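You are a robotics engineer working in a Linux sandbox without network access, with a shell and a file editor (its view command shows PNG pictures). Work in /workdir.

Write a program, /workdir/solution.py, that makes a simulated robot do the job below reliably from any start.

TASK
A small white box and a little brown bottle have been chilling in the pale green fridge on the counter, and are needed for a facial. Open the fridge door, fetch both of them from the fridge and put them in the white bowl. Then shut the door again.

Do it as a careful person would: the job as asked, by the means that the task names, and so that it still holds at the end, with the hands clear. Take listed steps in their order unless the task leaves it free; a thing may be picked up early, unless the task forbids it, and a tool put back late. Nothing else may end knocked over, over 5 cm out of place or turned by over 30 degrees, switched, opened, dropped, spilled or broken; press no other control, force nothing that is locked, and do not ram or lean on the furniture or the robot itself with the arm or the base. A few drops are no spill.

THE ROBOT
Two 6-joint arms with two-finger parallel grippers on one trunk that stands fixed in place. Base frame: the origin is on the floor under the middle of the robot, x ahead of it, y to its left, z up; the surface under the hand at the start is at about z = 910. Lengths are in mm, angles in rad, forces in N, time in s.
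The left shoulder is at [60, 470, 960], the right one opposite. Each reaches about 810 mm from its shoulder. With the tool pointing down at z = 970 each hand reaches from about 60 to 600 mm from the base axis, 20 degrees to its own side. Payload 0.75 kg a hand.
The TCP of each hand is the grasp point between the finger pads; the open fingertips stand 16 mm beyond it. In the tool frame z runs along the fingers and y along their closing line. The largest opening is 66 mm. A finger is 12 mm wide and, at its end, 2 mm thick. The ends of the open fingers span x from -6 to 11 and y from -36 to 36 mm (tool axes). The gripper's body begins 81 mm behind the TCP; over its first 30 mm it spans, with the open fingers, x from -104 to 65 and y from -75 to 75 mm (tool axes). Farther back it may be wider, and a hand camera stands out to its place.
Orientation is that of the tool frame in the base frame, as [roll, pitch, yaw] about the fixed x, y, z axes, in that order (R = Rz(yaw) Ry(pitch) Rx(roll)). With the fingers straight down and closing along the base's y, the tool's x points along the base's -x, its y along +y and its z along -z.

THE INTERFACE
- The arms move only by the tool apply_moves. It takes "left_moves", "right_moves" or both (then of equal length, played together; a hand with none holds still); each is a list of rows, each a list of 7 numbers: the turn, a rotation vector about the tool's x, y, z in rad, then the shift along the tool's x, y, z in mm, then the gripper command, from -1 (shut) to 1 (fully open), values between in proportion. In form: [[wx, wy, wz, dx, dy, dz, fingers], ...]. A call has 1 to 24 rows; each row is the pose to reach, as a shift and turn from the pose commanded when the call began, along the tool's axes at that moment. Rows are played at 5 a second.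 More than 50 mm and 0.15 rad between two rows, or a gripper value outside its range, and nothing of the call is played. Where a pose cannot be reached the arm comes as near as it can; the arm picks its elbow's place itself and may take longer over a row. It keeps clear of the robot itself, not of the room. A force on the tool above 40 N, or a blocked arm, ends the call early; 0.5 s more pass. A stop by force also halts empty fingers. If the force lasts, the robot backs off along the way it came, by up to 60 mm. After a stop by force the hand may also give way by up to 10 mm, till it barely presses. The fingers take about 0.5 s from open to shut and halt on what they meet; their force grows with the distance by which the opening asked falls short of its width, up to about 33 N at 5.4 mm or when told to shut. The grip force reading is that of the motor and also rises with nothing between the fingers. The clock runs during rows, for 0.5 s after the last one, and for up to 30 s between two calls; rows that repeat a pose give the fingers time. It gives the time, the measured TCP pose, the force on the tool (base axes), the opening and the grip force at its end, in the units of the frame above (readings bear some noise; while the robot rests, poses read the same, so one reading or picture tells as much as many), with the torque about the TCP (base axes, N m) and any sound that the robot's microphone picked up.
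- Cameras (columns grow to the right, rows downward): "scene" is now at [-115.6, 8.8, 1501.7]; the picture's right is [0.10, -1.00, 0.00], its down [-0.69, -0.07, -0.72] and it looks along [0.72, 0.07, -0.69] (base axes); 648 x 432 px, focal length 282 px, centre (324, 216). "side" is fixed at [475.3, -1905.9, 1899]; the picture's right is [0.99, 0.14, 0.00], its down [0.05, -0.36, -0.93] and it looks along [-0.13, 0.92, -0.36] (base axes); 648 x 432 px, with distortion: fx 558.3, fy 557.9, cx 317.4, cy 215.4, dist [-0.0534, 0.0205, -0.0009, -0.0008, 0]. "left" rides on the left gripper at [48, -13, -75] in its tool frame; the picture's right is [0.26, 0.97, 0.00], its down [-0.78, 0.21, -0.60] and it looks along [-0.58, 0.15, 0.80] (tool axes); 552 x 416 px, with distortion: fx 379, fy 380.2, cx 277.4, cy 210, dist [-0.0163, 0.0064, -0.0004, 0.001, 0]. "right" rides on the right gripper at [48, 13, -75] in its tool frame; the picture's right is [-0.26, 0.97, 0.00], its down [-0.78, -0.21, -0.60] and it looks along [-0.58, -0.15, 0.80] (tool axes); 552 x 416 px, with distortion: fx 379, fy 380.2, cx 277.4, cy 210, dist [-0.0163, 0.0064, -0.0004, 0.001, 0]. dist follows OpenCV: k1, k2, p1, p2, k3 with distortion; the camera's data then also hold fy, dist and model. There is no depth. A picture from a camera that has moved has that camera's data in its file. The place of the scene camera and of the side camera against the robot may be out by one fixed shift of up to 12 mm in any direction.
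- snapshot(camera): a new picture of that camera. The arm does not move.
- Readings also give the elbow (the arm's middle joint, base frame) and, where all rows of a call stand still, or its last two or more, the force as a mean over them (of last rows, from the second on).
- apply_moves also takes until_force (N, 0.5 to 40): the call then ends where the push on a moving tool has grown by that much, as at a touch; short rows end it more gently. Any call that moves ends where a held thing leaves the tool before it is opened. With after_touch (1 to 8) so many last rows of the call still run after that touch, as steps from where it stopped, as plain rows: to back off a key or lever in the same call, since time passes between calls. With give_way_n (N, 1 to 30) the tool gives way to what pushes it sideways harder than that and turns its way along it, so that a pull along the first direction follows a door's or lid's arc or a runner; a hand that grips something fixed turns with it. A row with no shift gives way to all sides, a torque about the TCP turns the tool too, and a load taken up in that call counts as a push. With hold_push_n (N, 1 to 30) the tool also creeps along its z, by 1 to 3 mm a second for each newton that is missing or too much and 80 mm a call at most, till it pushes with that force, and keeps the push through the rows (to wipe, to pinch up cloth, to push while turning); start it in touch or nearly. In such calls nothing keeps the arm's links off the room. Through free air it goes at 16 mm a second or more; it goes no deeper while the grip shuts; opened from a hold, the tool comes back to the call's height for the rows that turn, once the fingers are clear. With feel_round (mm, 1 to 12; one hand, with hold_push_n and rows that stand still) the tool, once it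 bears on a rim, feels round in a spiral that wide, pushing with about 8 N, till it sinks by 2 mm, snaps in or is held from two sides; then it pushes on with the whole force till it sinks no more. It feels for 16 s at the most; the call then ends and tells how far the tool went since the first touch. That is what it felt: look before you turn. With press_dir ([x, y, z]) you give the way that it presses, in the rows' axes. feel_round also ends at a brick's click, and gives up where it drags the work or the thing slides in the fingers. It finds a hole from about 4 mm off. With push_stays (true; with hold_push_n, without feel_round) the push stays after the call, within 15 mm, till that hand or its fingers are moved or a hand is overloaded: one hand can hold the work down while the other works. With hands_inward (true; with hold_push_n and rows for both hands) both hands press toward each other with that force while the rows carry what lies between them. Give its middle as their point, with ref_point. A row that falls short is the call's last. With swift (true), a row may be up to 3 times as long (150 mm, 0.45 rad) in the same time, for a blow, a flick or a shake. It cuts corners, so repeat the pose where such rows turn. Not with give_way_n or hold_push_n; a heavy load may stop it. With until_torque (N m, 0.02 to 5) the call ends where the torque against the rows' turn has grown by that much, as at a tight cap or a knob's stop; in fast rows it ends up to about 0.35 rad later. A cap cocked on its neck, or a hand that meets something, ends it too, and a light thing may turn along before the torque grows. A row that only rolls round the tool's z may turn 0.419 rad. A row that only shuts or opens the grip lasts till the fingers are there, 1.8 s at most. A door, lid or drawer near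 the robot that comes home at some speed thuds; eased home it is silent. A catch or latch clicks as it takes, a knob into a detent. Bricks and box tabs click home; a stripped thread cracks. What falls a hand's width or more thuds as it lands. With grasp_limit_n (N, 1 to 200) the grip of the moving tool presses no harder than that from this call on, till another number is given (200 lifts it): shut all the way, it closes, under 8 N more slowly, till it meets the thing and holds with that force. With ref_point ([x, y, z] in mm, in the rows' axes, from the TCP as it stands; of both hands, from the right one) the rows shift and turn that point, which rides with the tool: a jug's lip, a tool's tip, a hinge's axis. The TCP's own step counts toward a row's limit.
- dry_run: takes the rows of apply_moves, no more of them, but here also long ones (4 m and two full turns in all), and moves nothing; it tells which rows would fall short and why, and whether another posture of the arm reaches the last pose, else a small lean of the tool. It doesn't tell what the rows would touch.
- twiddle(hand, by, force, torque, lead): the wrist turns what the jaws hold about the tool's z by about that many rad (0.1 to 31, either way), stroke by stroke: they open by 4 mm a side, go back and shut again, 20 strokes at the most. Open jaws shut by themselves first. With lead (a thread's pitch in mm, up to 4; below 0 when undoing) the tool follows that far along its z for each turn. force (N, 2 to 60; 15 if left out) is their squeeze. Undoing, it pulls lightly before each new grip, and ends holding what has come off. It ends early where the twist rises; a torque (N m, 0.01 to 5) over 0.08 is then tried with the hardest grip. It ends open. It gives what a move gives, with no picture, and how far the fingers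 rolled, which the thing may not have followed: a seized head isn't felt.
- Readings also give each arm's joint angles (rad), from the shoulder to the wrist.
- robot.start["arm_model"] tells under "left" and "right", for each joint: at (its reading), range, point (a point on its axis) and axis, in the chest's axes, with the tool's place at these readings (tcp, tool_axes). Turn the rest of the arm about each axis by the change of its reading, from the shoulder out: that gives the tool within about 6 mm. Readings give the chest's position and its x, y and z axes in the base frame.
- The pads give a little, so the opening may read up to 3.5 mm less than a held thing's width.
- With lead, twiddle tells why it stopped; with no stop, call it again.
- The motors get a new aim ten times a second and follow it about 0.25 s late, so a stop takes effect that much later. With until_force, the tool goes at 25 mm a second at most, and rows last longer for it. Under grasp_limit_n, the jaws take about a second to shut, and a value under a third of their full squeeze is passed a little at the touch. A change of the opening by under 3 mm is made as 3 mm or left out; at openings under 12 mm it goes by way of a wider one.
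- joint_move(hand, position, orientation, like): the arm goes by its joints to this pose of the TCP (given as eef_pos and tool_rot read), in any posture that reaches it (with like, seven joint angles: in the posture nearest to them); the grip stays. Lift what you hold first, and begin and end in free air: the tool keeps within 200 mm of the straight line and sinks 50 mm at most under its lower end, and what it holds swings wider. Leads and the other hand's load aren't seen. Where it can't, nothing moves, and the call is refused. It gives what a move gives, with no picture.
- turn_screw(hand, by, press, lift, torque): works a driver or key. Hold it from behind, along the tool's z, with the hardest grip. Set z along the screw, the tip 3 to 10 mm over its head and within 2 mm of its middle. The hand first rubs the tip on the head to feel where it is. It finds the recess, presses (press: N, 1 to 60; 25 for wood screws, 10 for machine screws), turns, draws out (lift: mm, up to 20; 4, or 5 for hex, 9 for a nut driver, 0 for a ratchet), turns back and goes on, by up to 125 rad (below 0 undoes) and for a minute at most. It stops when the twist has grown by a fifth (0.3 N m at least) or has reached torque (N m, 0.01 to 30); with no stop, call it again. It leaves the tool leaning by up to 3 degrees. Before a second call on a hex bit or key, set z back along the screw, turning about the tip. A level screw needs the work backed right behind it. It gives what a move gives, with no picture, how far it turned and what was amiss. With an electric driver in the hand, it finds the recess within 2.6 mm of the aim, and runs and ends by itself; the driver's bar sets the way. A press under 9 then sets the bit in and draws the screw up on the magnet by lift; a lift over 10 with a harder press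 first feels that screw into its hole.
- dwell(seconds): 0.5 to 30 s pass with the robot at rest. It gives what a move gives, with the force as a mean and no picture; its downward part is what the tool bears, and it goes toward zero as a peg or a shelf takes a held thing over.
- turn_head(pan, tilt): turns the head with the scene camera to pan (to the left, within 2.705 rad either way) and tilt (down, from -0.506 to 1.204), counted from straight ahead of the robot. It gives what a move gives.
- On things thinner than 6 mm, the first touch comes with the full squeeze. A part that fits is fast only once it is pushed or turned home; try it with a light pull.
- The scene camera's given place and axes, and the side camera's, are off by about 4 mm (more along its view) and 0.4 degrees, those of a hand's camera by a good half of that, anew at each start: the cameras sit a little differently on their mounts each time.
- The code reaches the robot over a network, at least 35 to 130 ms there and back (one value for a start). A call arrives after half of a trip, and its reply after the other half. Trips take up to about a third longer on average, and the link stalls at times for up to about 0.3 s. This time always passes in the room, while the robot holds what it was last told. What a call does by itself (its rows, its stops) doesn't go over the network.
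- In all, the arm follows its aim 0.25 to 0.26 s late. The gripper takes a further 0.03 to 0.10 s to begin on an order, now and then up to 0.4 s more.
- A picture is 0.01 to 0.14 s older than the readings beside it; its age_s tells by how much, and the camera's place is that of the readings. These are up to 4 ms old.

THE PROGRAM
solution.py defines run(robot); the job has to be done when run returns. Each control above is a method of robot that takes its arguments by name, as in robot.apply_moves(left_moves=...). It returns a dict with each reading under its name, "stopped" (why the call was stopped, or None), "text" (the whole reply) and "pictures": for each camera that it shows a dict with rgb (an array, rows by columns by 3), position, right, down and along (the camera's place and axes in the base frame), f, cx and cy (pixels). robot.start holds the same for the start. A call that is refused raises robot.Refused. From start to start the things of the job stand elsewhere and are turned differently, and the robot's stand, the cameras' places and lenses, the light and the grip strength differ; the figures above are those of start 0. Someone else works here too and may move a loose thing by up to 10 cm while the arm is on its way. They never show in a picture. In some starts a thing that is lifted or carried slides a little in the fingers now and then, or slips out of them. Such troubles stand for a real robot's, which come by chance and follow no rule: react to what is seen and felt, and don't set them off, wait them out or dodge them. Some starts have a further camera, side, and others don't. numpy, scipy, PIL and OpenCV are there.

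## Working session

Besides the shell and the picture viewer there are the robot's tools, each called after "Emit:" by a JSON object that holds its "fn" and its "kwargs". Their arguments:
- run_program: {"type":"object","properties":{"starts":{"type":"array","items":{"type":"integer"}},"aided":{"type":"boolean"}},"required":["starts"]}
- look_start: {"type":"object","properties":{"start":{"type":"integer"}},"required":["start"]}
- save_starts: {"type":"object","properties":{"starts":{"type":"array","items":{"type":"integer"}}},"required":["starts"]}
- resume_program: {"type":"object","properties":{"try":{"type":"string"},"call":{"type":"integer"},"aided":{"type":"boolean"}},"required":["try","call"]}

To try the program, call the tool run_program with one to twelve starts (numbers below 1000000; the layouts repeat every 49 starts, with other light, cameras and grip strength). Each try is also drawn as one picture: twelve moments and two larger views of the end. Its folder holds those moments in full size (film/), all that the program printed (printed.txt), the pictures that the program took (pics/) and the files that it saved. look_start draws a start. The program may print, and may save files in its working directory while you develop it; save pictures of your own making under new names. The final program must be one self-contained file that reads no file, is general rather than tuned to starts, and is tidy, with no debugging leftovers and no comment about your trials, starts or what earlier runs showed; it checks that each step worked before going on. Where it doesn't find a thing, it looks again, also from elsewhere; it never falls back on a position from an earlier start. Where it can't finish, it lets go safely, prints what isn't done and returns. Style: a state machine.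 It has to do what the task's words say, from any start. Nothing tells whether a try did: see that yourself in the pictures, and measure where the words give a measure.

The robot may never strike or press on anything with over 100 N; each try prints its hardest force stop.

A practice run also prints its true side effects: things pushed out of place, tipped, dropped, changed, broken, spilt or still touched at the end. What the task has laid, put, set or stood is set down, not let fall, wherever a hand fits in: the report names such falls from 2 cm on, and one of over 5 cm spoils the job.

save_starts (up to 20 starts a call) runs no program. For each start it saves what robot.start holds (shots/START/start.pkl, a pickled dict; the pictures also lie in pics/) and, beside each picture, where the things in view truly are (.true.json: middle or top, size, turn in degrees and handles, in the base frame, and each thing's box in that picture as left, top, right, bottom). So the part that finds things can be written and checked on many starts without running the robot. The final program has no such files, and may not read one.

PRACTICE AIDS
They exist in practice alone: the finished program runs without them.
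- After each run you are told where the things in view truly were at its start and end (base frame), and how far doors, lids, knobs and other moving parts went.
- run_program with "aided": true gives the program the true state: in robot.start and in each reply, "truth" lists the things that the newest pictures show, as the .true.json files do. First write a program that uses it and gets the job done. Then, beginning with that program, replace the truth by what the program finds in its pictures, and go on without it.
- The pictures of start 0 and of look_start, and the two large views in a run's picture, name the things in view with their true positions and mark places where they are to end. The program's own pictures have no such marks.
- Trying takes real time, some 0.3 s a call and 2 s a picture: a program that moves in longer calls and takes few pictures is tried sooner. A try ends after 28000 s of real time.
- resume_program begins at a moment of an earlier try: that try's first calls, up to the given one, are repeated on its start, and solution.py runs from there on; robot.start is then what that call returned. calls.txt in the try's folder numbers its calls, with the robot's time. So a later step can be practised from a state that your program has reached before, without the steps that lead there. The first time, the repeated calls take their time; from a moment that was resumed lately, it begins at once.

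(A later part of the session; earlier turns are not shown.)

```bash
cd /workdir && sed -n 960,1430p solution.py
```

```text
        fingers = Pose(pos, rot).at(finger_points(item.opening))
        fingers[:, 2] += 14 * item.lying * (fingers[:, 2] < item.pose.pos[2] + 5)
        points = np.r_[fingers, Pose(pos, rot).at(HAND_BODY)]
        local = self.fridge.local(points)
        gaps = [gap_to_block(local, *block) for block in FRIDGE_BLOCKS]
        gaps += [gap_to_block(door_pose(self.fridge, self.angle).local(points), (0, 0, 0), (26, 267, 310)),
                 gap_to_column(self.bowl.local(points), BOWL_RADIUS, 0, BOWL_HEIGHT), points[:, 2].min() - COUNTER]
        gaps += [gap_to_column(other.pose.local(points), other.radius, -other.half_height, other.half_height)
                 for other in self.items if other is not item and other.pose]
        return min(gaps)

    def plan_grip(self, item):
        """The best way to take the item: its merit, the margin it leaves, and the fingers' way round it, lean and roll about it."""
        def rated(around, lean, roll):
            pos, rot = item.grip_pose(item.pose, around, lean, roll)
            offsets = (0,) if item.inside else (0, -rot[:, 2] * 40, UP * 120)
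            reach = min(self.left.leeway(pos + self.item_shift + offset, rot) for offset in offsets)
            if reach < -10:
                return -100, -100
            room = min(self.room(pos - rot[:, 2] * back, rot, item) + back / 20 for back in (0, 20, 40, 70))
            margin = min(reach, 16, room if item.inside else room - 8)
            over_counter = BOWL_FLOOR + item.half_height + item.grip_height + (HAND_BODY @ tool(0, lean, 180)[2]).min()
            cramped = 1.5 * max(0, 3 - margin) + 0.4 * max(0, 22 - over_counter)
            return margin - cramped - item.misfit(around) - 0.03 * abs(lean - 20) - 0.3 * abs(roll), margin

        sides = [around for around in range(-180, 180, 5) if item.misfit(around) < 99]
        leans = np.r_[np.arange(7.5, 35, 2.5), np.arange(35, 76, 5)]
        return max((*rated(*way), *way) for way in grid(sides, leans, item.rolls if item.lying else [0]))

    def bowl_hems_in(self, item):
        """Whether the item is close beside the bowl, on the fridge's side, and the bowl is empty and can yield."""
        apart = flat(self.bowl.pos - item.pose.pos)
        beside = not item.inside and 0.5 * np.linalg.norm(apart) < apart @ self.fridge.rot[:, 1] < 150
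        return beside and not self.filled() and not self.tries['make_room'] and self.bowl_in_way() > -90

    def over_bowl(self, lean):
        """The hand's axes over the bowl, and the level way in which its fingers point."""
        heading = bearing(self.bowl.pos - self.left.shoulder) + 25
        return tool(heading, lean, 180), spin(heading)[:, 0]

    def spot_bowl(self, view):
        """Learn from the left hand's picture where the bowl is in that hand's readings, and how the hand is askew."""
        arm, rim = self.left, self.bowl.moved(UP * BOWL_HEIGHT)
        seen, share = find_near(view, RIM, rim.moved(self.bowl_shift), 45)
        if share > 0.6:
            self.bowl_shift, self.askew = arm.pos + (seen.pos - arm.pos) @ seen.rot - rim.pos, seen.rot
        return seen if share > 0.6 else None

    def look_at(self, target, pitch, distance):
        arm = self.left
        rot = tool(bearing(target - arm.shoulder) + 25, pitch, 180)
        arm.move(arm.vantage(target + self.bowl_shift, rot, distance), rot, step=45, opening=WIDE, rest=1)
        return arm.look()

    def sight_item(self, view, guess, inside, reach):
        """The item's pose in a picture from the left hand, and the share of its outline that agrees."""
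        item, lying = self.item, guess.lean > 45
        model = item.model(inside, lying, unit(guess.pos - view.pos) @ guess.rot[:, 2] > 0.6)
        turns = [spin(a) for a in (0, -12, 12)] if lying else [LEVEL]
        return find_near(view, model, guess, reach, turns, 10 if lying or item.hull is CARTON else 0.1)

    def sight_bowl(self):
        """Look into the bowl with the empty hand. Gives the picture and the rim's pose in it."""
        arm = self.left
        rot, ahead = self.over_bowl(25)
        for back, up in ((45, 160), (70, 200), (20, 240)):
            arm.move(self.bowl.pos + self.bowl_shift - ahead * back + UP * up, rot, step=40, opening=WIDE, rest=1)
            self.see_bowl(self.overview())
            view = arm.look()
            rim = self.spot_bowl(view)
            if rim:
                return view, rim
        raise Trouble("the hand's camera doesn't show the bowl")

    def slide_bowl(self, way, distance):
        """Slide the bowl with the shut fingers: from within while it is empty, else from outside. Leaves off if it is moved meanwhile."""
        arm, origin = self.left, self.bowl.pos
        rot = tool(bearing(way) % 180 - 90, 85)
        arm.park()
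        for height in (230, 290):
            arm.move(arm.vantage(origin + UP * BOWL_HEIGHT, rot, height), rot, step=45, opening=WIDE, rest=1)
            if self.spot_bowl(arm.look()):
                break
        else:
            raise Trouble("the hand's camera doesn't show the bowl")
        start = origin + self.bowl_shift + UP * BOWL_HEIGHT + way * (-92 if self.filled() else 42)
        arm.follow([(start + UP * 100, rot), (start + UP * 35, rot)], opening=0, rest=1)
        still_there = self.see_bowl(self.overview()) and np.linalg.norm(self.bowl.pos - origin) < 12
        if still_there:
            arm.move(start, step=20, rest=1)
            arm.settle()
            arm.lead = arm.lead + UP * 8
            rest = distance
            for _ in range(4):
                arm.move(arm.goal + way * rest, step=6, rest=1)
                seen = self.see_bowl(self.overview())
                rest = distance - (self.bowl.pos - origin) @ way
                if not (seen and 2.5 < rest < 35):
                    break
        arm.follow([(arm.goal - way * 15, rot), (arm.goal - way * 15 + UP * 120, rot)], step=25)
        arm.park()
        if not any(self.see_bowl(view) for view in self.overviews()):
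            raise Trouble("I can't see the bowl")
        if still_there:
            went = self.bowl.pos - origin
            pushed = way * np.clip(went @ way, 0, distance)
            self.bowl_slid = self.bowl_slid + (went if np.linalg.norm(went - pushed) < 30 else pushed)

    def bowl_out_of_place(self):
        """Whether the bowl has been slid too far to be left so. There is less leeway once it has also moved otherwise."""
        moved_otherwise = np.linalg.norm(self.bowl.pos - self.bowl_slid - self.bowl_at_first) > 15
        return np.linalg.norm(self.bowl_slid) > (22 if moved_otherwise else 43)

    def see_in_bowl(self, item):
        """See whether the item is in the bowl, and whether the bottle lies across the bowl's floor."""
        view, rim = self.sight_bowl()
        colours = view.colour[view.silhouette(rim.at(RIM[0][1] * (0.94, 0.94, 1))) > view.hidden]
        r, g, b = (colours - np.median(colours, axis=0)).T
        item.in_bowl = item.has_colour(b - r, r - g).sum() > 150
        if item.in_bowl and item.hull is FLASK:
            floor = Pose(rim.at(UP * (BOWL_FLOOR - BOWL_HEIGHT)), rim.rot)
            _, standing = search(view, BOTTLE, floor.at(grid(span(36, 3), span(36, 3), [item.half_height])), [rim.rot], 5, 10)
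            pose, lying = search(view, BOTTLE, floor.at(grid(span(9, 3), span(9, 3), [16])), [rim.rot @ rot for rot in LYING], 5, 10)
            self.beside_bottle = unit(np.cross(UP, pose.rot[:, 2])) if lying > max(standing + 0.05, 0.25) else None

    def free_spot(self, item):
        """Where the item is to stand, from the bowl's middle: the first in the far half, the second in the near half or beside a lying bottle."""
        ahead = self.over_bowl(0)[1]
        if self.beside_bottle is None:
            return ahead * (38 - item.radius) * (-1 if self.filled() else 1)
        return self.beside_bottle * (29 if self.beside_bottle @ ahead < 0 else -29)

    def carry(self, poses, step):
        """Like following the poses, but on after a slide in the fingers, or a stop by the friction that a stretched arm reads as force."""
        arm = self.left
        for pose in poses:
            for _ in range(12 if arm.stretch(arm.pos, arm.rot) > 570 else 3):
                arrived = arm.try_follow([pose], step=step)
                if not self.item.is_held(arm.width):
                    raise Trouble(f'the {self.item.name} slipped out of the fingers')
                if arrived:
                    break
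            else:
                raise Trouble(f'the left arm was held up: {arm.stopped or "out of reach"}')

    def see_held(self, view):
        """The held item's pose in the hand's axes; it may have slid or swung in the fingers."""
        arm, item, (around, lean) = self.left, self.item, self.plan
        hand, upright = Pose(arm.pos, arm.rot), arm.rot @ tool(0, lean, 180).T
        model = [(name, part - UP * item.grip_height) for name, part in item.in_hand]
        turns = [arm.rot @ tool(0, lean + a, 180).T @ spin(b) for a in sorted(span(70, 7), key=abs) if -25 < lean + a < 95
                 for b in item.headings_in_hand(arm.width, around)]
        between_pads = hand.at(grid(np.arange(-18, 28, 3), span(3, 3), np.arange(-18, 28, 3)))
        seen, share = best_fit(view, model, between_pads, turns, 9, 4, (4, 4, 4))
        if share < 0.38:
            seen = Pose(arm.pos - arm.rot[:, 2] * item.depth(lean), upright)
        view.hide(seen.at(item.hull - UP * item.grip_height), 12)
        return Pose(hand.local(seen.at(-UP * item.grip_height)), arm.rot.T @ seen.rot)

    def plan_rest(self, held):
        """How to rest the held item in the bowl, as upright as the hand has room for.

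        Gives the fingers' lean, the hand's place and the item's pose, both from the bowl's foot.
        """
        item, plans = self.item, []
        hand = np.r_[finger_points(self.left.width), HAND_BODY]
        for lean in np.arange(13, 80, 1.5):
            rot = self.askew.T @ self.over_bowl(lean)[0]
            pose = Pose(vec(0, 0, 0), rot @ held.rot)
            pose = pose.moved(self.free_spot(item) * np.clip(1.3 - pose.lean / 30, 0, 1))
            pose = pose.moved(-UP * height_over_bowl(pose.at(item.hull)))
            pos = pose.pos - rot @ held.pos
            plans.append((min(height_over_bowl(Pose(pos, rot).at(hand)), 6) - 0.2 * pose.lean, lean, pos, pose))
        return max(plans, key=lambda plan: plan[0])[1:]

    def withdraw(self):
        """Back the left hand out the way it came, and up."""
        arm = self.left
        if arm.pos[2] < WAITING[0][2] - 40:
            back = arm.goal - arm.goal_rot[:, 2] * 90
            if np.hypot(*arm.wrist(back, arm.goal_rot)[:2]) < 170:
                back = arm.goal
            arm.try_follow([(back + UP * 15, arm.goal_rot), (flat(back) + UP * max(back[2] + 15, COUNTER + 230), arm.goal_rot)])
        if np.linalg.norm(arm.pos - WAITING[0]) > 150:
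            arm.try_follow([((arm.goal + WAITING[0] * 2) / 3, arm.goal_rot)], step=45)
        arm.travel(*WAITING)

    # -- states

    def survey(self):
        self.left.park()
        self.right.park()
        self.robot.turn_head(pan=HEAD_POSES[0][0], tilt=HEAD_POSES[0][1])
        for view in self.overviews():
            rough, _, _ = find_on_counter(view, SHUT_FRIDGE, Pose(vec(670, -50, COUNTER)), 260, 0)
            fridge, share, _ = find_on_counter(view, SHUT_FRIDGE, rough, 28, 20)
            if share > 0.35 and self.see_bowl(view, 300):
                self.fridge, self.bowl_at_first = fridge, self.bowl.pos
                self.left.travel(*WAITING)
                self.sight_bowl()
                self.left.shift = self.item_shift = self.bowl_shift
                self.withdraw()
                return 'clear_way'
        raise Trouble("I can't see the fridge and the bowl")

    def clear_way(self):
        """Slide the bowl out of the door's sweep, no farther than is needed."""
        for _ in range(5):
            if self.bowl_in_way() <= (1 if self.door_is_shut else 8):
                return 'open_door' if self.wanted() else 'shut_door'
            self.slide_bowl(unit(flat(self.bowl.pos - self.fridge.at(HINGE))), self.bowl_in_way() + 3)
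        raise Trouble("the bowl stays in the door's way")

    def open_door(self):
        """The left hand draws the door off its catch; the right one swings it wide and stays by the handle."""
        self.pulling = True
        if self.angle < 6:
            self.angle = 0.0
            self.take_handle(self.left)
            self.unlatch(self.left)
        self.door_is_shut = False
        if self.bowl_in_way() > 8:
            raise Trouble("the bowl is in the door's way")
        if self.angle < HANDOVER - 10:
            self.take_handle(self.left)
            self.swing(self.left, HANDOVER)
            self.leave_handle()
            self.see_door()
            if self.angle < HANDOVER - 10:
                raise Trouble('the door has not come along')
            return 'clear_way'
        if self.angle < DOOR_OPEN - 12:
            self.take_handle(self.right)
            self.swing(self.right, DOOR_OPEN)
            self.right.grip(26)
        return 'find_item'

    def find_item(self):
        """Choose what to fetch next. One item may hide or block the other, so they take turns after three attempts."""
        self.left.grip(max(self.left.opening, self.item.opening) if self.item else WIDE)
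        self.withdraw()
        view = next((view for view in self.overviews() if self.see_bowl(view) and self.see_cabinet(view)), None)
        if not view:
            raise Trouble("I can't see the bowl and the open fridge")
        self.before = self.before or view
        if self.bowl_in_way() > 8 and not self.filled() and self.tries['bowl'] < 2:
            self.tries['bowl'] += 1
            return 'clear_way'
        wanted = self.wanted()
        if not wanted:
            return 'give_up' if any(item.astray for item in self.items) else 'clear_way'
        for item in wanted:
            self.see_in_fridge(view, item)
        item = self.item = min(wanted, key=lambda item: self.tries[item.name] // 3)
        self.tries[item.name] += 1
        return 'pick' if item.pose else 'search'

    def search(self):
        """Look for an item that isn't standing in the fridge: in the bowl, from the head, then from close by."""
        item = self.item
        if item.way_out:
            self.see_in_bowl(item)
        if item.in_bowl:
            return 'find_item'
        self.withdraw()
        view = self.overview()
        view.hide_unchanged(self.before)
        leads = self.see_anywhere(view, item, 1.5)
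        sill, front = self.fridge.at((-130, 0, FRIDGE_FLOOR)), self.fridge.at((-260, 20, 0))
        for target, pitch in ((sill, 15), (front, 35), ((front + self.bowl.pos) / 2, 35), (self.bowl.pos, 35)):
            leads = leads or self.see_anywhere(self.look_at(target, pitch, 340), item, 5, self.bowl_shift)
        if not leads:
            item.false_leads.clear()
            raise Trouble(f"I can't find the {item.name}")
        if len(leads) > 1:
            _, pose, inside = leads[0]
            view = self.look_at(sill, 15, 340) if inside else self.look_at(pose.pos, 25, 320)
            leads = [(merit + self.sight_item(view, pose.moved(self.bowl_shift), inside, 50)[1], pose, inside) for merit, pose, inside in leads]
        _, item.pose, item.inside = max(leads, key=lambda lead: lead[0])
        self.withdraw()
        return 'pick'

    def pick(self):
        arm, item = self.left, self.item
        _, margin, around, lean, roll = self.plan_grip(item)
        self.plan = around, lean
        guess = item.pose.moved(self.item_shift)
        pos, rot = item.grip_pose(guess, around, lean, roll)
        if margin < -6 and self.bowl_hems_in(item):
            return 'make_room'
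        item.false_leads.append(item.pose)
        if margin < -12:
            raise Trouble(f'the hand has no room to take the {item.name}')
        if np.abs(arm.joints(pos, rot) - arm.angles)[6] > 1.2:
            arm.travel(WAITING[0] + vec(60, -60, -40), rot)
        lookout = pos - rot[:, 2] * 100 + rot[:, 0] * 20 * item.lying
        arm.follow([(pos - rot[:, 2] * 130 + UP * 30, rot), (lookout, rot)], step=45, opening=WIDE, rest=1)
        least = item.least_share()
        for reach, back, opening in ((45, 55, WIDE), (15, 25, item.opening), (10, 0, item.opening)):
            arm.settle()
            guess, share = self.sight_item(arm.look(), guess, item.inside, reach)
            if share < least:
                raise Trouble(f"the {item.name} isn't where it seemed to be")
            least = min(least, 0.42)
            pos, turned = item.grip_pose(guess, around, lean, roll)
            rot = turned if item.lying else rot
            if item.lying and share < 0.7:
                guess = Pose(guess.pos, spin(bearing(guess.rot[:, 2]) - bearing(item.pose.rot[:, 2])) @ item.pose.rot)
            arm.move(pos - rot[:, 2] * back, rot, step=20, opening=opening, rest=1)
        item.false_leads.clear()
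        if not item.lying:
            arm.settle()
            self.item_shift = guess.pos - item.pose.pos
        arm.grip(0, grasp_limit_n=item.squeeze)
        if not item.inside and arm.width >= item.widths[1]:  # wedged aslant: draw it clear of the fridge
            pos = pos - self.fridge.rot[:, 0] * 30
            arm.try_follow([(pos, rot)], step=8, rest=2)
        if not item.is_held(arm.width):
            raise Trouble(f'the fingers missed the {item.name}')
        steps = ((0, 0), (30, 3), (42, 25), (70, 100)) if item.inside else ((0, 0), (30, 3), (120, 15))
        item.way_out = [(pos + UP * up - flat(rot[:, 2]) * back, rot) for up, back in steps]
        self.lifted = False
        return 'lift'

    def make_room(self):
        """Slide the bowl a little along the counter, away from an item that has fallen beside it."""
        self.tries['make_room'] += 1
        self.slide_bowl(self.fridge.rot[:, 1], 40)
        return 'find_item'

    def lift(self):
        if not self.lifted:
            self.carry(self.item.way_out[1:2], 15)
            self.left.settle(20, 1)
            self.lifted = True
        self.carry(self.item.way_out[2:], 15)
        return 'place'

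    def place(self):
        arm, item = self.left, self.item
        clearance = UP * (115 if self.filled() else 80)
        if item.lying or not item.inside or self.tries['place']:
            self.withdraw()
        rot, ahead = self.over_bowl(self.plan[1])
        back = np.clip(self.fridge.local(self.bowl.pos)[0] - COUNTER_EDGE - 25, 40, 110)
        hover = self.bowl.pos + self.bowl_shift - ahead * back + UP * (item.half_height + item.grip_height) + clearance
        self.carry([(flat(arm.goal) + UP * hover[2], arm.goal_rot), (hover, rot)], 35)
        for _ in range(5):
            if not any(self.see_bowl(view) for view in self.overviews()):
                raise Trouble("I can't see the bowl")
            view = arm.look(False)
            held = self.see_held(view)
            view.hide_fingers(arm.pos, arm.rot, arm.width)
            if item.hull is FLASK:
                self.spot_bowl(view)
            lean, pos, at_rest = self.plan_rest(held)
            rot, ahead = self.over_bowl(lean)
            target = self.bowl.pos + self.bowl_shift + pos
            if np.linalg.norm(flat(target - arm.goal)) < 20:
                break
            self.carry([(target - ahead * 8 + clearance, rot)], 25)
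        else:
            raise Trouble("the bowl doesn't stay put")
        self.carry([(target - ahead * 3 + UP * 22, rot)], 15)
        arm.settle()
        if np.linalg.norm(arm.pos - arm.goal) > 20:
            self.carry([(target + clearance, rot)], 25)
            raise Trouble("the hand doesn't get to the bowl")
        self.carry([(target - UP * 3, rot)], 6)
        arm.grip(arm.width + 16)
        arm.move(arm.goal - rot[:, 2] * 35 + UP * 25, step=15)
        item.pose, item.inside = at_rest.moved(self.bowl.pos), False
        self.see_in_bowl(item)
        if not item.in_bowl:
            raise Trouble(f"I don't see the {item.name} in the bowl")
        return 'find_item'

    def put_back(self):
        """Set the item down where it was taken."""
        way_in = self.item.way_out[::-1]
        self.withdraw()
        self.left.travel(WAITING[0] + vec(60, -60, -40), way_in[0][1])
        self.carry(way_in, 15)
        return 'find_item'

    def shut_door(self):
        """The right hand shuts the door; where the shut door is far for it, the left one does the last part."""
        self.left.park()
        arm, self.pulling = self.right, False
        if arm.stretch(self.handle(0).pos, tool(20, 20)) > 562:
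            if self.angle > HANDOVER + 8:
                self.take_handle(arm)
                self.swing(arm, HANDOVER)
                self.leave_handle()
                self.see_door()
            arm = self.left
        arm.heard_click = False
        self.take_handle(arm)
        self.swing(arm, min(self.angle, 6))
        self.press_home(arm)
        self.leave_handle()
        self.see_door()
        self.door_is_shut = arm.heard_click and self.angle < 6
        if not self.door_is_shut:
            self.tries['shut_door'] += 1
            raise Trouble('the door has not clicked shut')
        return 'return_bowl'

    def return_bowl(self):
        """Slide the bowl back if it had to go far for the door."""
        for _ in range(4):
            if self.bowl_out_of_place():
                self.slide_bowl(-unit(self.bowl_slid), np.linalg.norm(self.bowl_slid) - 8)
        return 'finish'

    def regain_door(self):
        self.leave_handle()
        self.left.park()
        self.right.park()
        self.see_door()
        return 'return_bowl' if self.angle < 1.5 and not self.wanted() else 'clear_way'

    def give_up(self):
        arm = self.left
        self.leave_handle()
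        if self.holding():
            arm.try_follow([(flat(arm.pos) + UP * (COUNTER + 10), arm.rot)], step=10, until_force=25)
            arm.grip(self.item.opening)
            self.withdraw()
        arm.park()
        self.right.park()
        return 'finish'

    def finish(self):
        undone = [f'the {item.name} is not in the bowl' for item in self.items if not item.in_bowl]
        if not self.door_is_shut:
            undone.append('the door may not be shut')
        if self.bowl_slid.any() and self.bowl_out_of_place():
            undone.append('the bowl is not back in its place')
        print('Not done: ' + '; '.join(undone) if undone else 'Both are in the bowl and the door is shut.')
        return None

    def after_trouble(self, state):
        """The state to go on with after this one has failed."""
        self.tries[state] += 1
        again = self.tries[state] < 4
        if state == 'give_up':
            return 'finish'
        if state == 'survey':
            return 'survey' if self.tries[state] < 2 else 'give_up'
        if state in ('lift', 'place', 'put_back') and self.holding():
            return state if again else 'give_up' if state == 'put_back' else 'put_back'
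        if state in ('search', 'pick', 'make_room', 'lift', 'place', 'put_back'):
            return 'find_item'
        if not again and self.wanted():
            self.fetching = False
            return 'regain_door'
        return 'regain_door' if again else 'give_up'


def run(robot):
    job = Job(robot)
    state = 'survey'
    while state:
        try:
            state = getattr(job, state)()
        except (Trouble, robot.Refused) as trouble:
            print(f'{state}: {trouble}')
            state = job.after_trouble(state)
```

Emit:
{"fn": "run_program", "kwargs": {"starts": [401,405,410,413,418,423,427,432,436,440,444,461], "aided": false}}

```text
start 401: the program ran to its end; ended at 191 s after 162 calls; force stops 0; side effects: none; picture: runs/053_start401/film.png
truly, at the start (base frame, mm): skincare fridge door middle [513.0, 1.0, 1070.0], turned to 0.0 degrees (shut 0.0, open 115.0); manicure soak bowl middle [367.0, 246.0, 938.0], turned 69.0 degrees; skincare fridge middle [670.0, 0.0, 1065.0], turned -90.0 degrees; jade roller middle [600.0, 283.0, 918.0], turned 180.0 degrees
truly, at the end (base frame, mm): skincare fridge door middle [512.0, 0.0, 1070.0], turned to 0.0 degrees (shut 0.0, open 115.0); lavender oil bottle middle [385.0, 239.0, 960.0], turned 97.0 degrees; manicure soak bowl middle [367.0, 246.0, 938.0], turned 69.0 degrees; eye gel box middle [350.0, 245.0, 966.0], turned 84.0 degrees; cooling globe middle [450.0, 460.0, 972.0], turned 90.0 degrees; coconut oil bottle middle [480.0, 560.0, 979.0], turned -90.0 degrees; almond oil bottle middle [480.0, 660.0, 979.0], turned -90.0 degrees; cooling globe middle [570.0, 460.0, 972.0], turned 90.0 degrees; jade roller stone middle [600.0, 345.0, 921.0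], turned to 1.6 degrees (shut 0.0, open 360.0)
truly, parts that move: skincare fridge door turns from 0 (shut) to 115 (open) degrees: 0 at the start, 0 to 96.3 on the way, 0 at the end; jade roller stone turns from 0 (shut) to 360 (open) degrees: 1.6 at the start, 1.6 to 1.6 on the way, 1.6 at the end
Both are in the bowl and the door is shut.

start 405: the program ran to its end; ended at 173 s after 145 calls; force stops 0; side effects: eye gel box was let fall 5 cm into its place; picture: runs/053_start405/film.png
truly, at the start (base frame, mm): skincare fridge door middle [463.0, -49.0, 1070.0], turned to 0.0 degrees (shut 0.0, open 115.0); manicure soak bowl middle [349.0, 223.0, 938.0], turned 117.0 degrees; coconut oil bottle middle [430.0, 510.0, 979.0], turned -90.0 degrees; cooling globe middle [400.0, 410.0, 972.0], turned 90.0 degrees; almond oil bottle middle [430.0, 610.0, 979.0], turned -90.0 degrees; cooling globe middle [520.0, 410.0, 972.0], turned 90.0 degrees; skincare fridge power switch middle [530.0, -189.0, 960.0], turned to -10.0 degrees (shut -10.0, open 10.0); teal wax pot middle [400.0, 730.0, 954.0], turned 90.0 degrees; skincare fridge middle [620.0, -50.0, 1065.0], turned -90.0 degrees; jade roller stone middle [550.0, 295.0, 921.0], turned to 1.6 degrees (shut 0.0, open 360.0); massage oil warmer power switch middle [626.0, 555.0, 945.0], turned to -10.0 degrees (shut -10.0, open 10.0); jade roller middle [550.0, 233.0, 918.0], turned 180.0 degrees; massage oil warmer middle [680.0, 550.0, 965.0], turned -90.0 degrees
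truly, at the end (base frame, mm): skincare fridge door middle [462.0, -50.0, 1070.0], turned to 0.0 degrees (shut 0.0, open 115.0); lavender oil bottle middle [380.0, 194.0, 955.0], turned 46.0 degrees; manicure soak bowl middle [348.0, 222.0, 938.0], turned 116.0 degrees; eye gel box middle [353.0, 228.0, 960.0], turned 45.0 degrees; coconut oil bottle middle [430.0, 510.0, 979.0], turned -90.0 degrees; cooling globe middle [400.0, 410.0, 972.0], turned 90.0 degrees; almond oil bottle middle [430.0, 610.0, 979.0], turned -90.0 degrees; cooling globe middle [520.0, 410.0, 972.0], turned 90.0 degrees; teal wax pot middle [400.0, 730.0, 954.0], turned 90.0 degrees; jade roller stone middle [550.0, 295.0, 921.0], turned to 1.6 degrees (shut 0.0, open 360.0); skincare fridge power switch middle [530.0, -190.0, 960.0], turned to -10.0 degrees (shut -10.0, open 10.0)
truly, parts that move: skincare fridge door turns from 0 (shut) to 115 (open) degrees: 0 at the start, 0 to 96.2 on the way, 0 at the end; skincare fridge power switch turns from -10 (shut) to 10 (open) degrees: -10 at the start, -10 to -10 on the way, -10 at the end; jade roller stone turns from 0 (shut) to 360 (open) degrees: 1.6 at the start, 1.6 to 1.6 on the way, 1.6 at the end; massage oil warmer power switch turns from -10 (shut) to 10 (open) degrees: -10 at the start, -10 to -10 on the way, -10 at the end
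Both are in the bowl and the door is shut.

start 410: the program ran to its end; ended at 202 s after 165 calls; force stops 0; side effects: none; picture: runs/053_start410/film.png
truly, at the start (base frame, mm): skincare fridge door middle [513.0, 1.0, 1070.0], turned to 0.0 degrees (shut 0.0, open 115.0); manicure soak bowl middle [384.0, 222.0, 938.0], turned 166.0 degrees; skincare fridge power switch middle [580.0, -139.0, 960.0], turned to -10.0 degrees (shut -10.0, open 10.0)
truly, at the end (base frame, mm): skincare fridge door middle [512.0, 1.0, 1070.0], turned to 0.0 degrees (shut 0.0, open 115.0); lavender oil bottle middle [404.0, 215.0, 961.0], turned 100.0 degrees; manicure soak bowl middle [384.0, 222.0, 938.0], turned 166.0 degrees; eye gel box middle [368.0, 224.0, 966.0], turned 87.0 degrees; cooling globe middle [450.0, 460.0, 972.0], turned 90.0 degrees; coconut oil bottle middle [480.0, 560.0, 979.0], turned -90.0 degrees; almond oil bottle middle [480.0, 660.0, 979.0], turned -90.0 degrees; cooling globe middle [570.0, 460.0, 972.0], turned 90.0 degrees; jade roller stone middle [600.0, 345.0, 921.0], turned to 1.6 degrees (shut 0.0, open 360.0)
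truly, parts that move: skincare fridge door turns from 0 (shut) to 115 (open) degrees: 0 at the start, 0 to 94.9 on the way, 0 at the end; skincare fridge power switch turns from -10 (shut) to 10 (open) degrees: -10 at the start, -10 to -10 on the way, -10 at the end; jade roller stone turns from 0 (shut) to 360 (open) degrees: 1.6 at the start, 1.6 to 1.6 on the way, 1.6 at the end
Both are in the bowl and the door is shut.

start 413: the program ran to its end; ended at 200 s after 181 calls; force stops 0; side effects: none; picture: runs/053_start413/film.png
truly, at the start (base frame, mm): skincare fridge door middle [463.0, -49.0, 1070.0], turned to 0.0 degrees (shut 0.0, open 115.0); manicure soak bowl middle [428.0, 245.0, 938.0], turned 172.0 degrees; coconut oil bottle middle [430.0, 510.0, 979.0], turned -90.0 degrees; cooling globe middle [400.0, 410.0, 972.0], turned 90.0 degrees; almond oil bottle middle [430.0, 610.0, 979.0], turned -90.0 degrees; cooling globe middle [520.0, 410.0, 972.0], turned 90.0 degrees; teal wax pot middle [400.0, 730.0, 954.0], turned 90.0 degrees; jade roller stone middle [550.0, 295.0, 921.0], turned to 1.6 degrees (shut 0.0, open 360.0); skincare fridge middle [620.0, -50.0, 1065.0], turned -90.0 degrees; massage oil warmer power switch middle [626.0, 555.0, 945.0], turned to -10.0 degrees (shut -10.0, open 10.0); jade roller middle [550.0, 233.0, 918.0], turned 180.0 degrees; massage oil warmer middle [680.0, 550.0, 965.0], turned -90.0 degrees
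truly, at the end (base frame, mm): skincare fridge door middle [462.0, -50.0, 1070.0], turned to 0.0 degrees (shut 0.0, open 115.0); lavender oil bottle middle [447.0, 242.0, 961.0], turned 92.0 degrees; manicure soak bowl middle [428.0, 245.0, 938.0], turned 172.0 degrees; eye gel box middle [411.0, 245.0, 966.0], turned 91.0 degrees; coconut oil bottle middle [430.0, 510.0, 979.0], turned -90.0 degrees; cooling globe middle [400.0, 410.0, 972.0], turned 90.0 degrees; almond oil bottle middle [430.0, 610.0, 979.0], turned -90.0 degrees; cooling globe middle [520.0, 410.0, 972.0], turned 90.0 degrees; teal wax pot middle [400.0, 730.0, 954.0], turned 90.0 degrees; jade roller stone middle [550.0, 295.0, 921.0], turned to 1.6 degrees (shut 0.0, open 360.0); skincare fridge power switch middle [530.0, -190.0, 960.0], turned to -10.0 degrees (shut -10.0, open 10.0)
truly, parts that move: skincare fridge door turns from 0 (shut) to 115 (open) degrees: 0 at the start, 0 to 102.2 on the way, 0 at the end; jade roller stone turns from 0 (shut) to 360 (open) degrees: 1.6 at the start, 1.6 to 1.6 on the way, 1.6 at the end; massage oil warmer power switch turns from -10 (shut) to 10 (open) degrees: -10 at the start, -10 to -10 on the way, -10 at the end; skincare fridge power switch turns from -10 (shut) to 10 (open) degrees: -10 at the start, -10 to -10 on the way, -10 at the end
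place: I can't see the bowl
place: I can't see the bowl
Both are in the bowl and the door is shut.

start 418: the program ran to its end; ended at 215 s after 188 calls; force stops 0; side effects: none; picture: runs/053_start418/film.png
truly, at the start (base frame, mm): skincare fridge door middle [563.0, 51.0, 1070.0], turned to 0.0 degrees (shut 0.0, open 115.0); manicure soak bowl middle [487.0, 214.0, 938.0], turned 103.0 degrees
truly, at the end (base frame, mm): skincare fridge door middle [562.0, 51.0, 1070.0], turned to 0.0 degrees (shut 0.0, open 115.0); manicure soak bowl middle [471.0, 252.0, 938.0], turned 99.0 degrees; eye gel box middle [457.0, 252.0, 966.0], turned 88.0 degrees; cooling globe middle [500.0, 510.0, 972.0], turned 90.0 degrees; coconut oil bottle middle [530.0, 610.0, 979.0], turned -90.0 degrees; almond oil bottle middle [530.0, 710.0, 979.0], turned -90.0 degrees; cooling globe middle [620.0, 510.0, 972.0], turned 90.0 degrees
truly, parts that move: skincare fridge door turns from 0 (shut) to 115 (open) degrees: 0 at the start, 0 to 96 on the way, 0 at the end; jade roller stone turns from 0 (shut) to 360 (open) degrees: 1.6 at the start, 1.6 to 1.6 on the way, 1.6 at the end
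Both are in the bowl and the door is shut.

start 423: the program ran to its end; ended at 206 s after 165 calls; force stops 0; side effects: none; picture: runs/053_start423/film.png
truly, at the start (base frame, mm): skincare fridge door middle [513.0, 1.0, 1070.0], turned to 0.0 degrees (shut 0.0, open 115.0); manicure soak bowl middle [405.0, 261.0, 938.0], turned 83.0 degrees; skincare fridge power switch middle [580.0, -139.0, 960.0], turned to -10.0 degrees (shut -10.0, open 10.0); skincare fridge middle [670.0, 0.0, 1065.0], turned -90.0 degrees
truly, at the end (base frame, mm): skincare fridge door middle [511.0, 2.0, 1070.0], turned to 0.0 degrees (shut 0.0, open 115.0); lavender oil bottle middle [424.0, 260.0, 960.0], turned 101.0 degrees; manicure soak bowl middle [405.0, 261.0, 938.0], turned 83.0 degrees; eye gel box middle [391.0, 265.0, 966.0], turned 94.0 degrees; cooling globe middle [450.0, 460.0, 972.0], turned 90.0 degrees; coconut oil bottle middle [480.0, 560.0, 979.0], turned -90.0 degrees; almond oil bottle middle [480.0, 660.0, 979.0], turned -90.0 degrees; cooling globe middle [570.0, 460.0, 972.0], turned 90.0 degrees; jade roller stone middle [600.0, 345.0, 921.0], turned to 1.6 degrees (shut 0.0, open 360.0)
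truly, parts that move: skincare fridge door turns from 0 (shut) to 115 (open) degrees: 0 at the start, 0 to 95.5 on the way, 0 at the end; skincare fridge power switch turns from -10 (shut) to 10 (open) degrees: -10 at the start, -10 to -10 on the way, -10 at the end; jade roller stone turns from 0 (shut) to 360 (open) degrees: 1.6 at the start, 1.6 to 1.6 on the way, 1.6 at the end; massage oil warmer power switch turns from -10 (shut) to 10 (open) degrees: -10 at the start, -10 to -10 on the way, -10 at the end
Both are in the bowl and the door is shut.

start 427: the program ran to its end; ended at 173 s after 147 calls; force stops 0; side effects: none; picture: runs/053_start427/film.png
truly, at the start (base frame, mm): skincare fridge door middle [463.0, -49.0, 1070.0], turned to 0.0 degrees (shut 0.0, open 115.0); manicure soak bowl middle [361.0, 287.0, 938.0], turned -175.0 degrees; skincare fridge power switch middle [530.0, -189.0, 960.0], turned to -10.0 degrees (shut -10.0, open 10.0); cooling globe middle [400.0, 410.0, 972.0], turned 90.0 degrees; jade roller middle [550.0, 233.0, 918.0], turned -180.0 degrees; skincare fridge middle [620.0, -50.0, 1065.0], turned -90.0 degrees; jade roller stone middle [550.0, 295.0, 921.0], turned to 1.6 degrees (shut 0.0, open 360.0)
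truly, at the end (base frame, mm): skincare fridge door middle [462.0, -49.0, 1070.0], turned to 0.0 degrees (shut 0.0, open 115.0); lavender oil bottle middle [380.0, 287.0, 961.0], turned 100.0 degrees; manicure soak bowl middle [361.0, 287.0, 938.0], turned -175.0 degrees; eye gel box middle [346.0, 286.0, 966.0], turned 99.0 degrees; coconut oil bottle middle [430.0, 510.0, 979.0], turned -90.0 degrees; cooling globe middle [400.0, 410.0, 972.0], turned 90.0 degrees; almond oil bottle middle [430.0, 610.0, 979.0], turned -90.0 degrees; cooling globe middle [520.0, 410.0, 972.0], turned 90.0 degrees; teal wax pot middle [400.0, 730.0, 954.0], turned 90.0 degrees; jade roller stone middle [550.0, 295.0, 921.0], turned to 1.6 degrees (shut 0.0, open 360.0); skincare fridge power switch middle [529.0, -189.0, 960.0], turned to -10.0 degrees (shut -10.0, open 10.0)
truly, parts that move: skincare fridge door turns from 0 (shut) to 115 (open) degrees: 0 at the start, 0 to 97.4 on the way, 0 at the end; skincare fridge power switch turns from -10 (shut) to 10 (open) degrees: -10 at the start, -10 to -10 on the way, -10 at the end; jade roller stone turns from 0 (shut) to 360 (open) degrees: 1.6 at the start, 1.6 to 1.6 on the way, 1.6 at the end; massage oil warmer power switch turns from -10 (shut) to 10 (open) degrees: -10 at the start, -10 to -10 on the way, -10 at the end
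Both are in the bowl and the door is shut.

start 432: the program ran to its end; ended at 209 s after 183 calls; force stops 0; side effects: none; picture: runs/053_start432/film.png
truly, at the start (base frame, mm): skincare fridge door middle [563.0, 51.0, 1070.0], turned to 0.0 degrees (shut 0.0, open 115.0); manicure soak bowl middle [482.0, 227.0, 938.0], turned 106.0 degrees; cooling globe middle [500.0, 510.0, 972.0], turned 90.0 degrees
truly, at the end (base frame, mm): skincare fridge door middle [562.0, 51.0, 1070.0], turned to 0.0 degrees (shut 0.0, open 115.0); lavender oil bottle middle [489.0, 247.0, 960.0], turned 103.0 degrees; manicure soak bowl middle [470.0, 253.0, 938.0], turned 104.0 degrees; eye gel box middle [457.0, 250.0, 966.0], turned 90.0 degrees; cooling globe middle [500.0, 510.0, 972.0], turned 90.0 degrees; coconut oil bottle middle [530.0, 610.0, 979.0], turned -90.0 degrees; almond oil bottle middle [530.0, 710.0, 979.0], turned -90.0 degrees; cooling globe middle [620.0, 510.0, 972.0], turned 90.0 degrees
truly, parts that move: skincare fridge door turns from 0 (shut) to 115 (open) degrees: 0 at the start, 0 to 95.2 on the way, 0 at the end; jade roller stone turns from 0 (shut) to 360 (open) degrees: 1.6 at the start, 1.6 to 1.6 on the way, 1.6 at the end; skincare fridge power switch turns from -10 (shut) to 10 (open) degrees: -10 at the start, -10 to -10 on the way, -10 at the end; massage oil warmer power switch turns from -10 (shut) to 10 (open) degrees: -10 at the start, -10 to -10 on the way, -10 at the end
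Both are in the bowl and the door is shut.

start 436: the program ran to its end; ended at 178 s after 152 calls; force stops 4, the hardest at 40 N; side effects: none; picture: runs/053_start436/film.png
truly, at the start (base frame, mm): skincare fridge door middle [513.0, -99.0, 1070.0], turned to 0.0 degrees (shut 0.0, open 115.0); manicure soak bowl middle [376.0, 141.0, 938.0], turned -4.0 degrees; coconut oil bottle middle [480.0, 460.0, 979.0], turned -90.0 degrees; almond oil bottle middle [480.0, 560.0, 979.0], turned -90.0 degrees; cooling globe middle [450.0, 360.0, 972.0], turned 90.0 degrees; teal wax pot middle [450.0, 680.0, 954.0], turned 90.0 degrees; cooling globe middle [570.0, 360.0, 972.0], turned 90.0 degrees; skincare fridge middle [670.0, -100.0, 1065.0], turned -90.0 degrees; massage oil warmer power switch middle [676.0, 505.0, 945.0], turned to -10.0 degrees (shut -10.0, open 10.0)
truly, at the end (base frame, mm): skincare fridge door middle [512.0, -100.0, 1070.0], turned to 0.0 degrees (shut 0.0, open 115.0); lavender oil bottle middle [395.0, 133.0, 960.0], turned 88.0 degrees; manicure soak bowl middle [376.0, 141.0, 938.0], turned -4.0 degrees; eye gel box middle [360.0, 147.0, 966.0], turned 108.0 degrees; coconut oil bottle middle [480.0, 460.0, 979.0], turned -90.0 degrees; cooling globe middle [450.0, 360.0, 972.0], turned 90.0 degrees; almond oil bottle middle [480.0, 560.0, 979.0], turned -90.0 degrees; teal wax pot middle [450.0, 680.0, 954.0], turned 90.0 degrees; cooling globe middle [570.0, 360.0, 972.0], turned 90.0 degrees; skincare fridge power switch middle [581.0, -239.0, 960.0], turned to -10.0 degrees (shut -10.0, open 10.0)
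truly, parts that move: skincare fridge door turns from 0 (shut) to 115 (open) degrees: 0 at the start, 0 to 96 on the way, 0 at the end; massage oil warmer power switch turns from -10 (shut) to 10 (open) degrees: -10 at the start, -10 to -10 on the way, -10 at the end; jade roller stone turns from 0 (shut) to 360 (open) degrees: 1.6 at the start, 1.6 to 1.6 on the way, 1.6 at the end; skincare fridge power switch turns from -10 (shut) to 10 (open) degrees: -10 at the start, -10 to -10 on the way, -10 at the end
Both are in the bowl and the door is shut.

start 440: the program ran to its end; ended at 202 s after 178 calls; force stops 0; side effects: none; picture: runs/053_start440/film.png
truly, at the start (base frame, mm): skincare fridge door middle [563.0, 51.0, 1070.0], turned to 0.0 degrees (shut 0.0, open 115.0); manicure soak bowl middle [463.0, 212.0, 938.0], turned -107.0 degrees; cooling globe middle [500.0, 510.0, 972.0], turned 90.0 degrees
truly, at the end (base frame, mm): skincare fridge door middle [562.0, 51.0, 1070.0], turned to 0.0 degrees (shut 0.0, open 115.0); manicure soak bowl middle [445.0, 244.0, 938.0], turned -111.0 degrees; eye gel box middle [427.0, 242.0, 966.0], turned 89.0 degrees; cooling globe middle [500.0, 510.0, 972.0], turned 90.0 degrees; coconut oil bottle middle [530.0, 610.0, 979.0], turned -90.0 degrees; almond oil bottle middle [530.0, 710.0, 979.0], turned -90.0 degrees; cooling globe middle [620.0, 510.0, 972.0], turned 90.0 degrees
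truly, parts that move: skincare fridge door turns from 0 (shut) to 115 (open) degrees: 0 at the start, 0 to 95.5 on the way, 0 at the end; jade roller stone turns from 0 (shut) to 360 (open) degrees: 1.6 at the start, 1.6 to 1.6 on the way, 1.6 at the end
Both are in the bowl and the door is shut.

start 444: the program ran to its end; ended at 180 s after 142 calls; force stops 0; side effects: none; picture: runs/053_start444/film.png
truly, at the start (base frame, mm): skincare fridge door middle [463.0, -49.0, 1070.0], turned to 0.0 degrees (shut 0.0, open 115.0); manicure soak bowl middle [388.0, 195.0, 938.0], turned 4.0 degrees; coconut oil bottle middle [430.0, 510.0, 979.0], turned -90.0 degrees; cooling globe middle [400.0, 410.0, 972.0], turned 90.0 degrees; almond oil bottle middle [430.0, 610.0, 979.0], turned -90.0 degrees; cooling globe middle [520.0, 410.0, 972.0], turned 90.0 degrees; skincare fridge power switch middle [530.0, -189.0, 960.0], turned to -10.0 degrees (shut -10.0, open 10.0); teal wax pot middle [400.0, 730.0, 954.0], turned 90.0 degrees; jade roller stone middle [550.0, 295.0, 921.0], turned to 1.6 degrees (shut 0.0, open 360.0); massage oil warmer power switch middle [626.0, 555.0, 945.0], turned to -10.0 degrees (shut -10.0, open 10.0); skincare fridge middle [620.0, -50.0, 1065.0], turned -90.0 degrees; jade roller middle [550.0, 233.0, 918.0], turned -180.0 degrees; massage oil warmer middle [680.0, 550.0, 965.0], turned -90.0 degrees
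truly, at the end (base frame, mm): skincare fridge door middle [462.0, -49.0, 1070.0], turned to 0.0 degrees (shut 0.0, open 115.0); lavender oil bottle middle [407.0, 186.0, 960.0], turned 85.0 degrees; manicure soak bowl middle [388.0, 195.0, 938.0], turned 4.0 degrees; eye gel box middle [372.0, 197.0, 966.0], turned 83.0 degrees; coconut oil bottle middle [430.0, 510.0, 979.0], turned -90.0 degrees; cooling globe middle [400.0, 410.0, 972.0], turned 90.0 degrees; almond oil bottle middle [430.0, 610.0, 979.0], turned -90.0 degrees; cooling globe middle [520.0, 410.0, 972.0], turned 90.0 degrees; teal wax pot middle [400.0, 730.0, 954.0], turned 90.0 degrees; jade roller stone middle [550.0, 295.0, 921.0], turned to 1.6 degrees (shut 0.0, open 360.0); skincare fridge power switch middle [529.0, -189.0, 960.0], turned to -10.0 degrees (shut -10.0, open 10.0)
truly, parts that move: skincare fridge door turns from 0 (shut) to 115 (open) degrees: 0 at the start, 0 to 95.2 on the way, 0 at the end; skincare fridge power switch turns from -10 (shut) to 10 (open) degrees: -10 at the start, -10 to -10 on the way, -10 at the end; jade roller stone turns from 0 (shut) to 360 (open) degrees: 1.6 at the start, 1.6 to 1.6 on the way, 1.6 at the end; massage oil warmer power switch turns from -10 (shut) to 10 (open) degrees: -10 at the start, -10 to -10 on the way, -10 at the end
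Both are in the bowl and the door is shut.

start 461: the program ran to its end; ended at 189 s after 162 calls; force stops 0; side effects: none; picture: runs/053_start461/film.png
truly, at the start (base frame, mm): skincare fridge door middle [513.0, 1.0, 1070.0], turned to 0.0 degrees (shut 0.0, open 115.0); manicure soak bowl middle [365.0, 318.0, 938.0], turned -35.0 degrees; skincare fridge power switch middle [580.0, -139.0, 960.0], turned to -10.0 degrees (shut -10.0, open 10.0); cooling globe middle [450.0, 460.0, 972.0], turned 90.0 degrees; jade roller middle [600.0, 283.0, 918.0], turned -180.0 degrees
truly, at the end (base frame, mm): skincare fridge door middle [511.0, 2.0, 1070.0], turned to 0.0 degrees (shut 0.0, open 115.0); lavender oil bottle middle [385.0, 315.0, 960.0], turned 110.0 degrees; manicure soak bowl middle [365.0, 318.0, 938.0], turned -35.0 degrees; eye gel box middle [354.0, 314.0, 966.0], turned 98.0 degrees; cooling globe middle [450.0, 460.0, 972.0], turned 90.0 degrees; coconut oil bottle middle [480.0, 560.0, 979.0], turned -90.0 degrees; almond oil bottle middle [480.0, 660.0, 979.0], turned -90.0 degrees; cooling globe middle [570.0, 460.0, 972.0], turned 90.0 degrees; jade roller stone middle [600.0, 345.0, 921.0], turned to 1.6 degrees (shut 0.0, open 360.0)
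truly, parts that move: skincare fridge door turns from 0 (shut) to 115 (open) degrees: 0 at the start, 0 to 98.6 on the way, 0 at the end; skincare fridge power switch turns from -10 (shut) to 10 (open) degrees: -10 at the start, -10 to -10 on the way, -10 at the end; jade roller stone turns from 0 (shut) to 360 (open) degrees: 1.6 at the start, 1.6 to 1.6 on the way, 1.6 at the end; massage oil warmer power switch turns from -10 (shut) to 10 (open) degrees: -10 at the start, -10 to -10 on the way, -10 at the end
Both are in the bowl and the door is shut.
```

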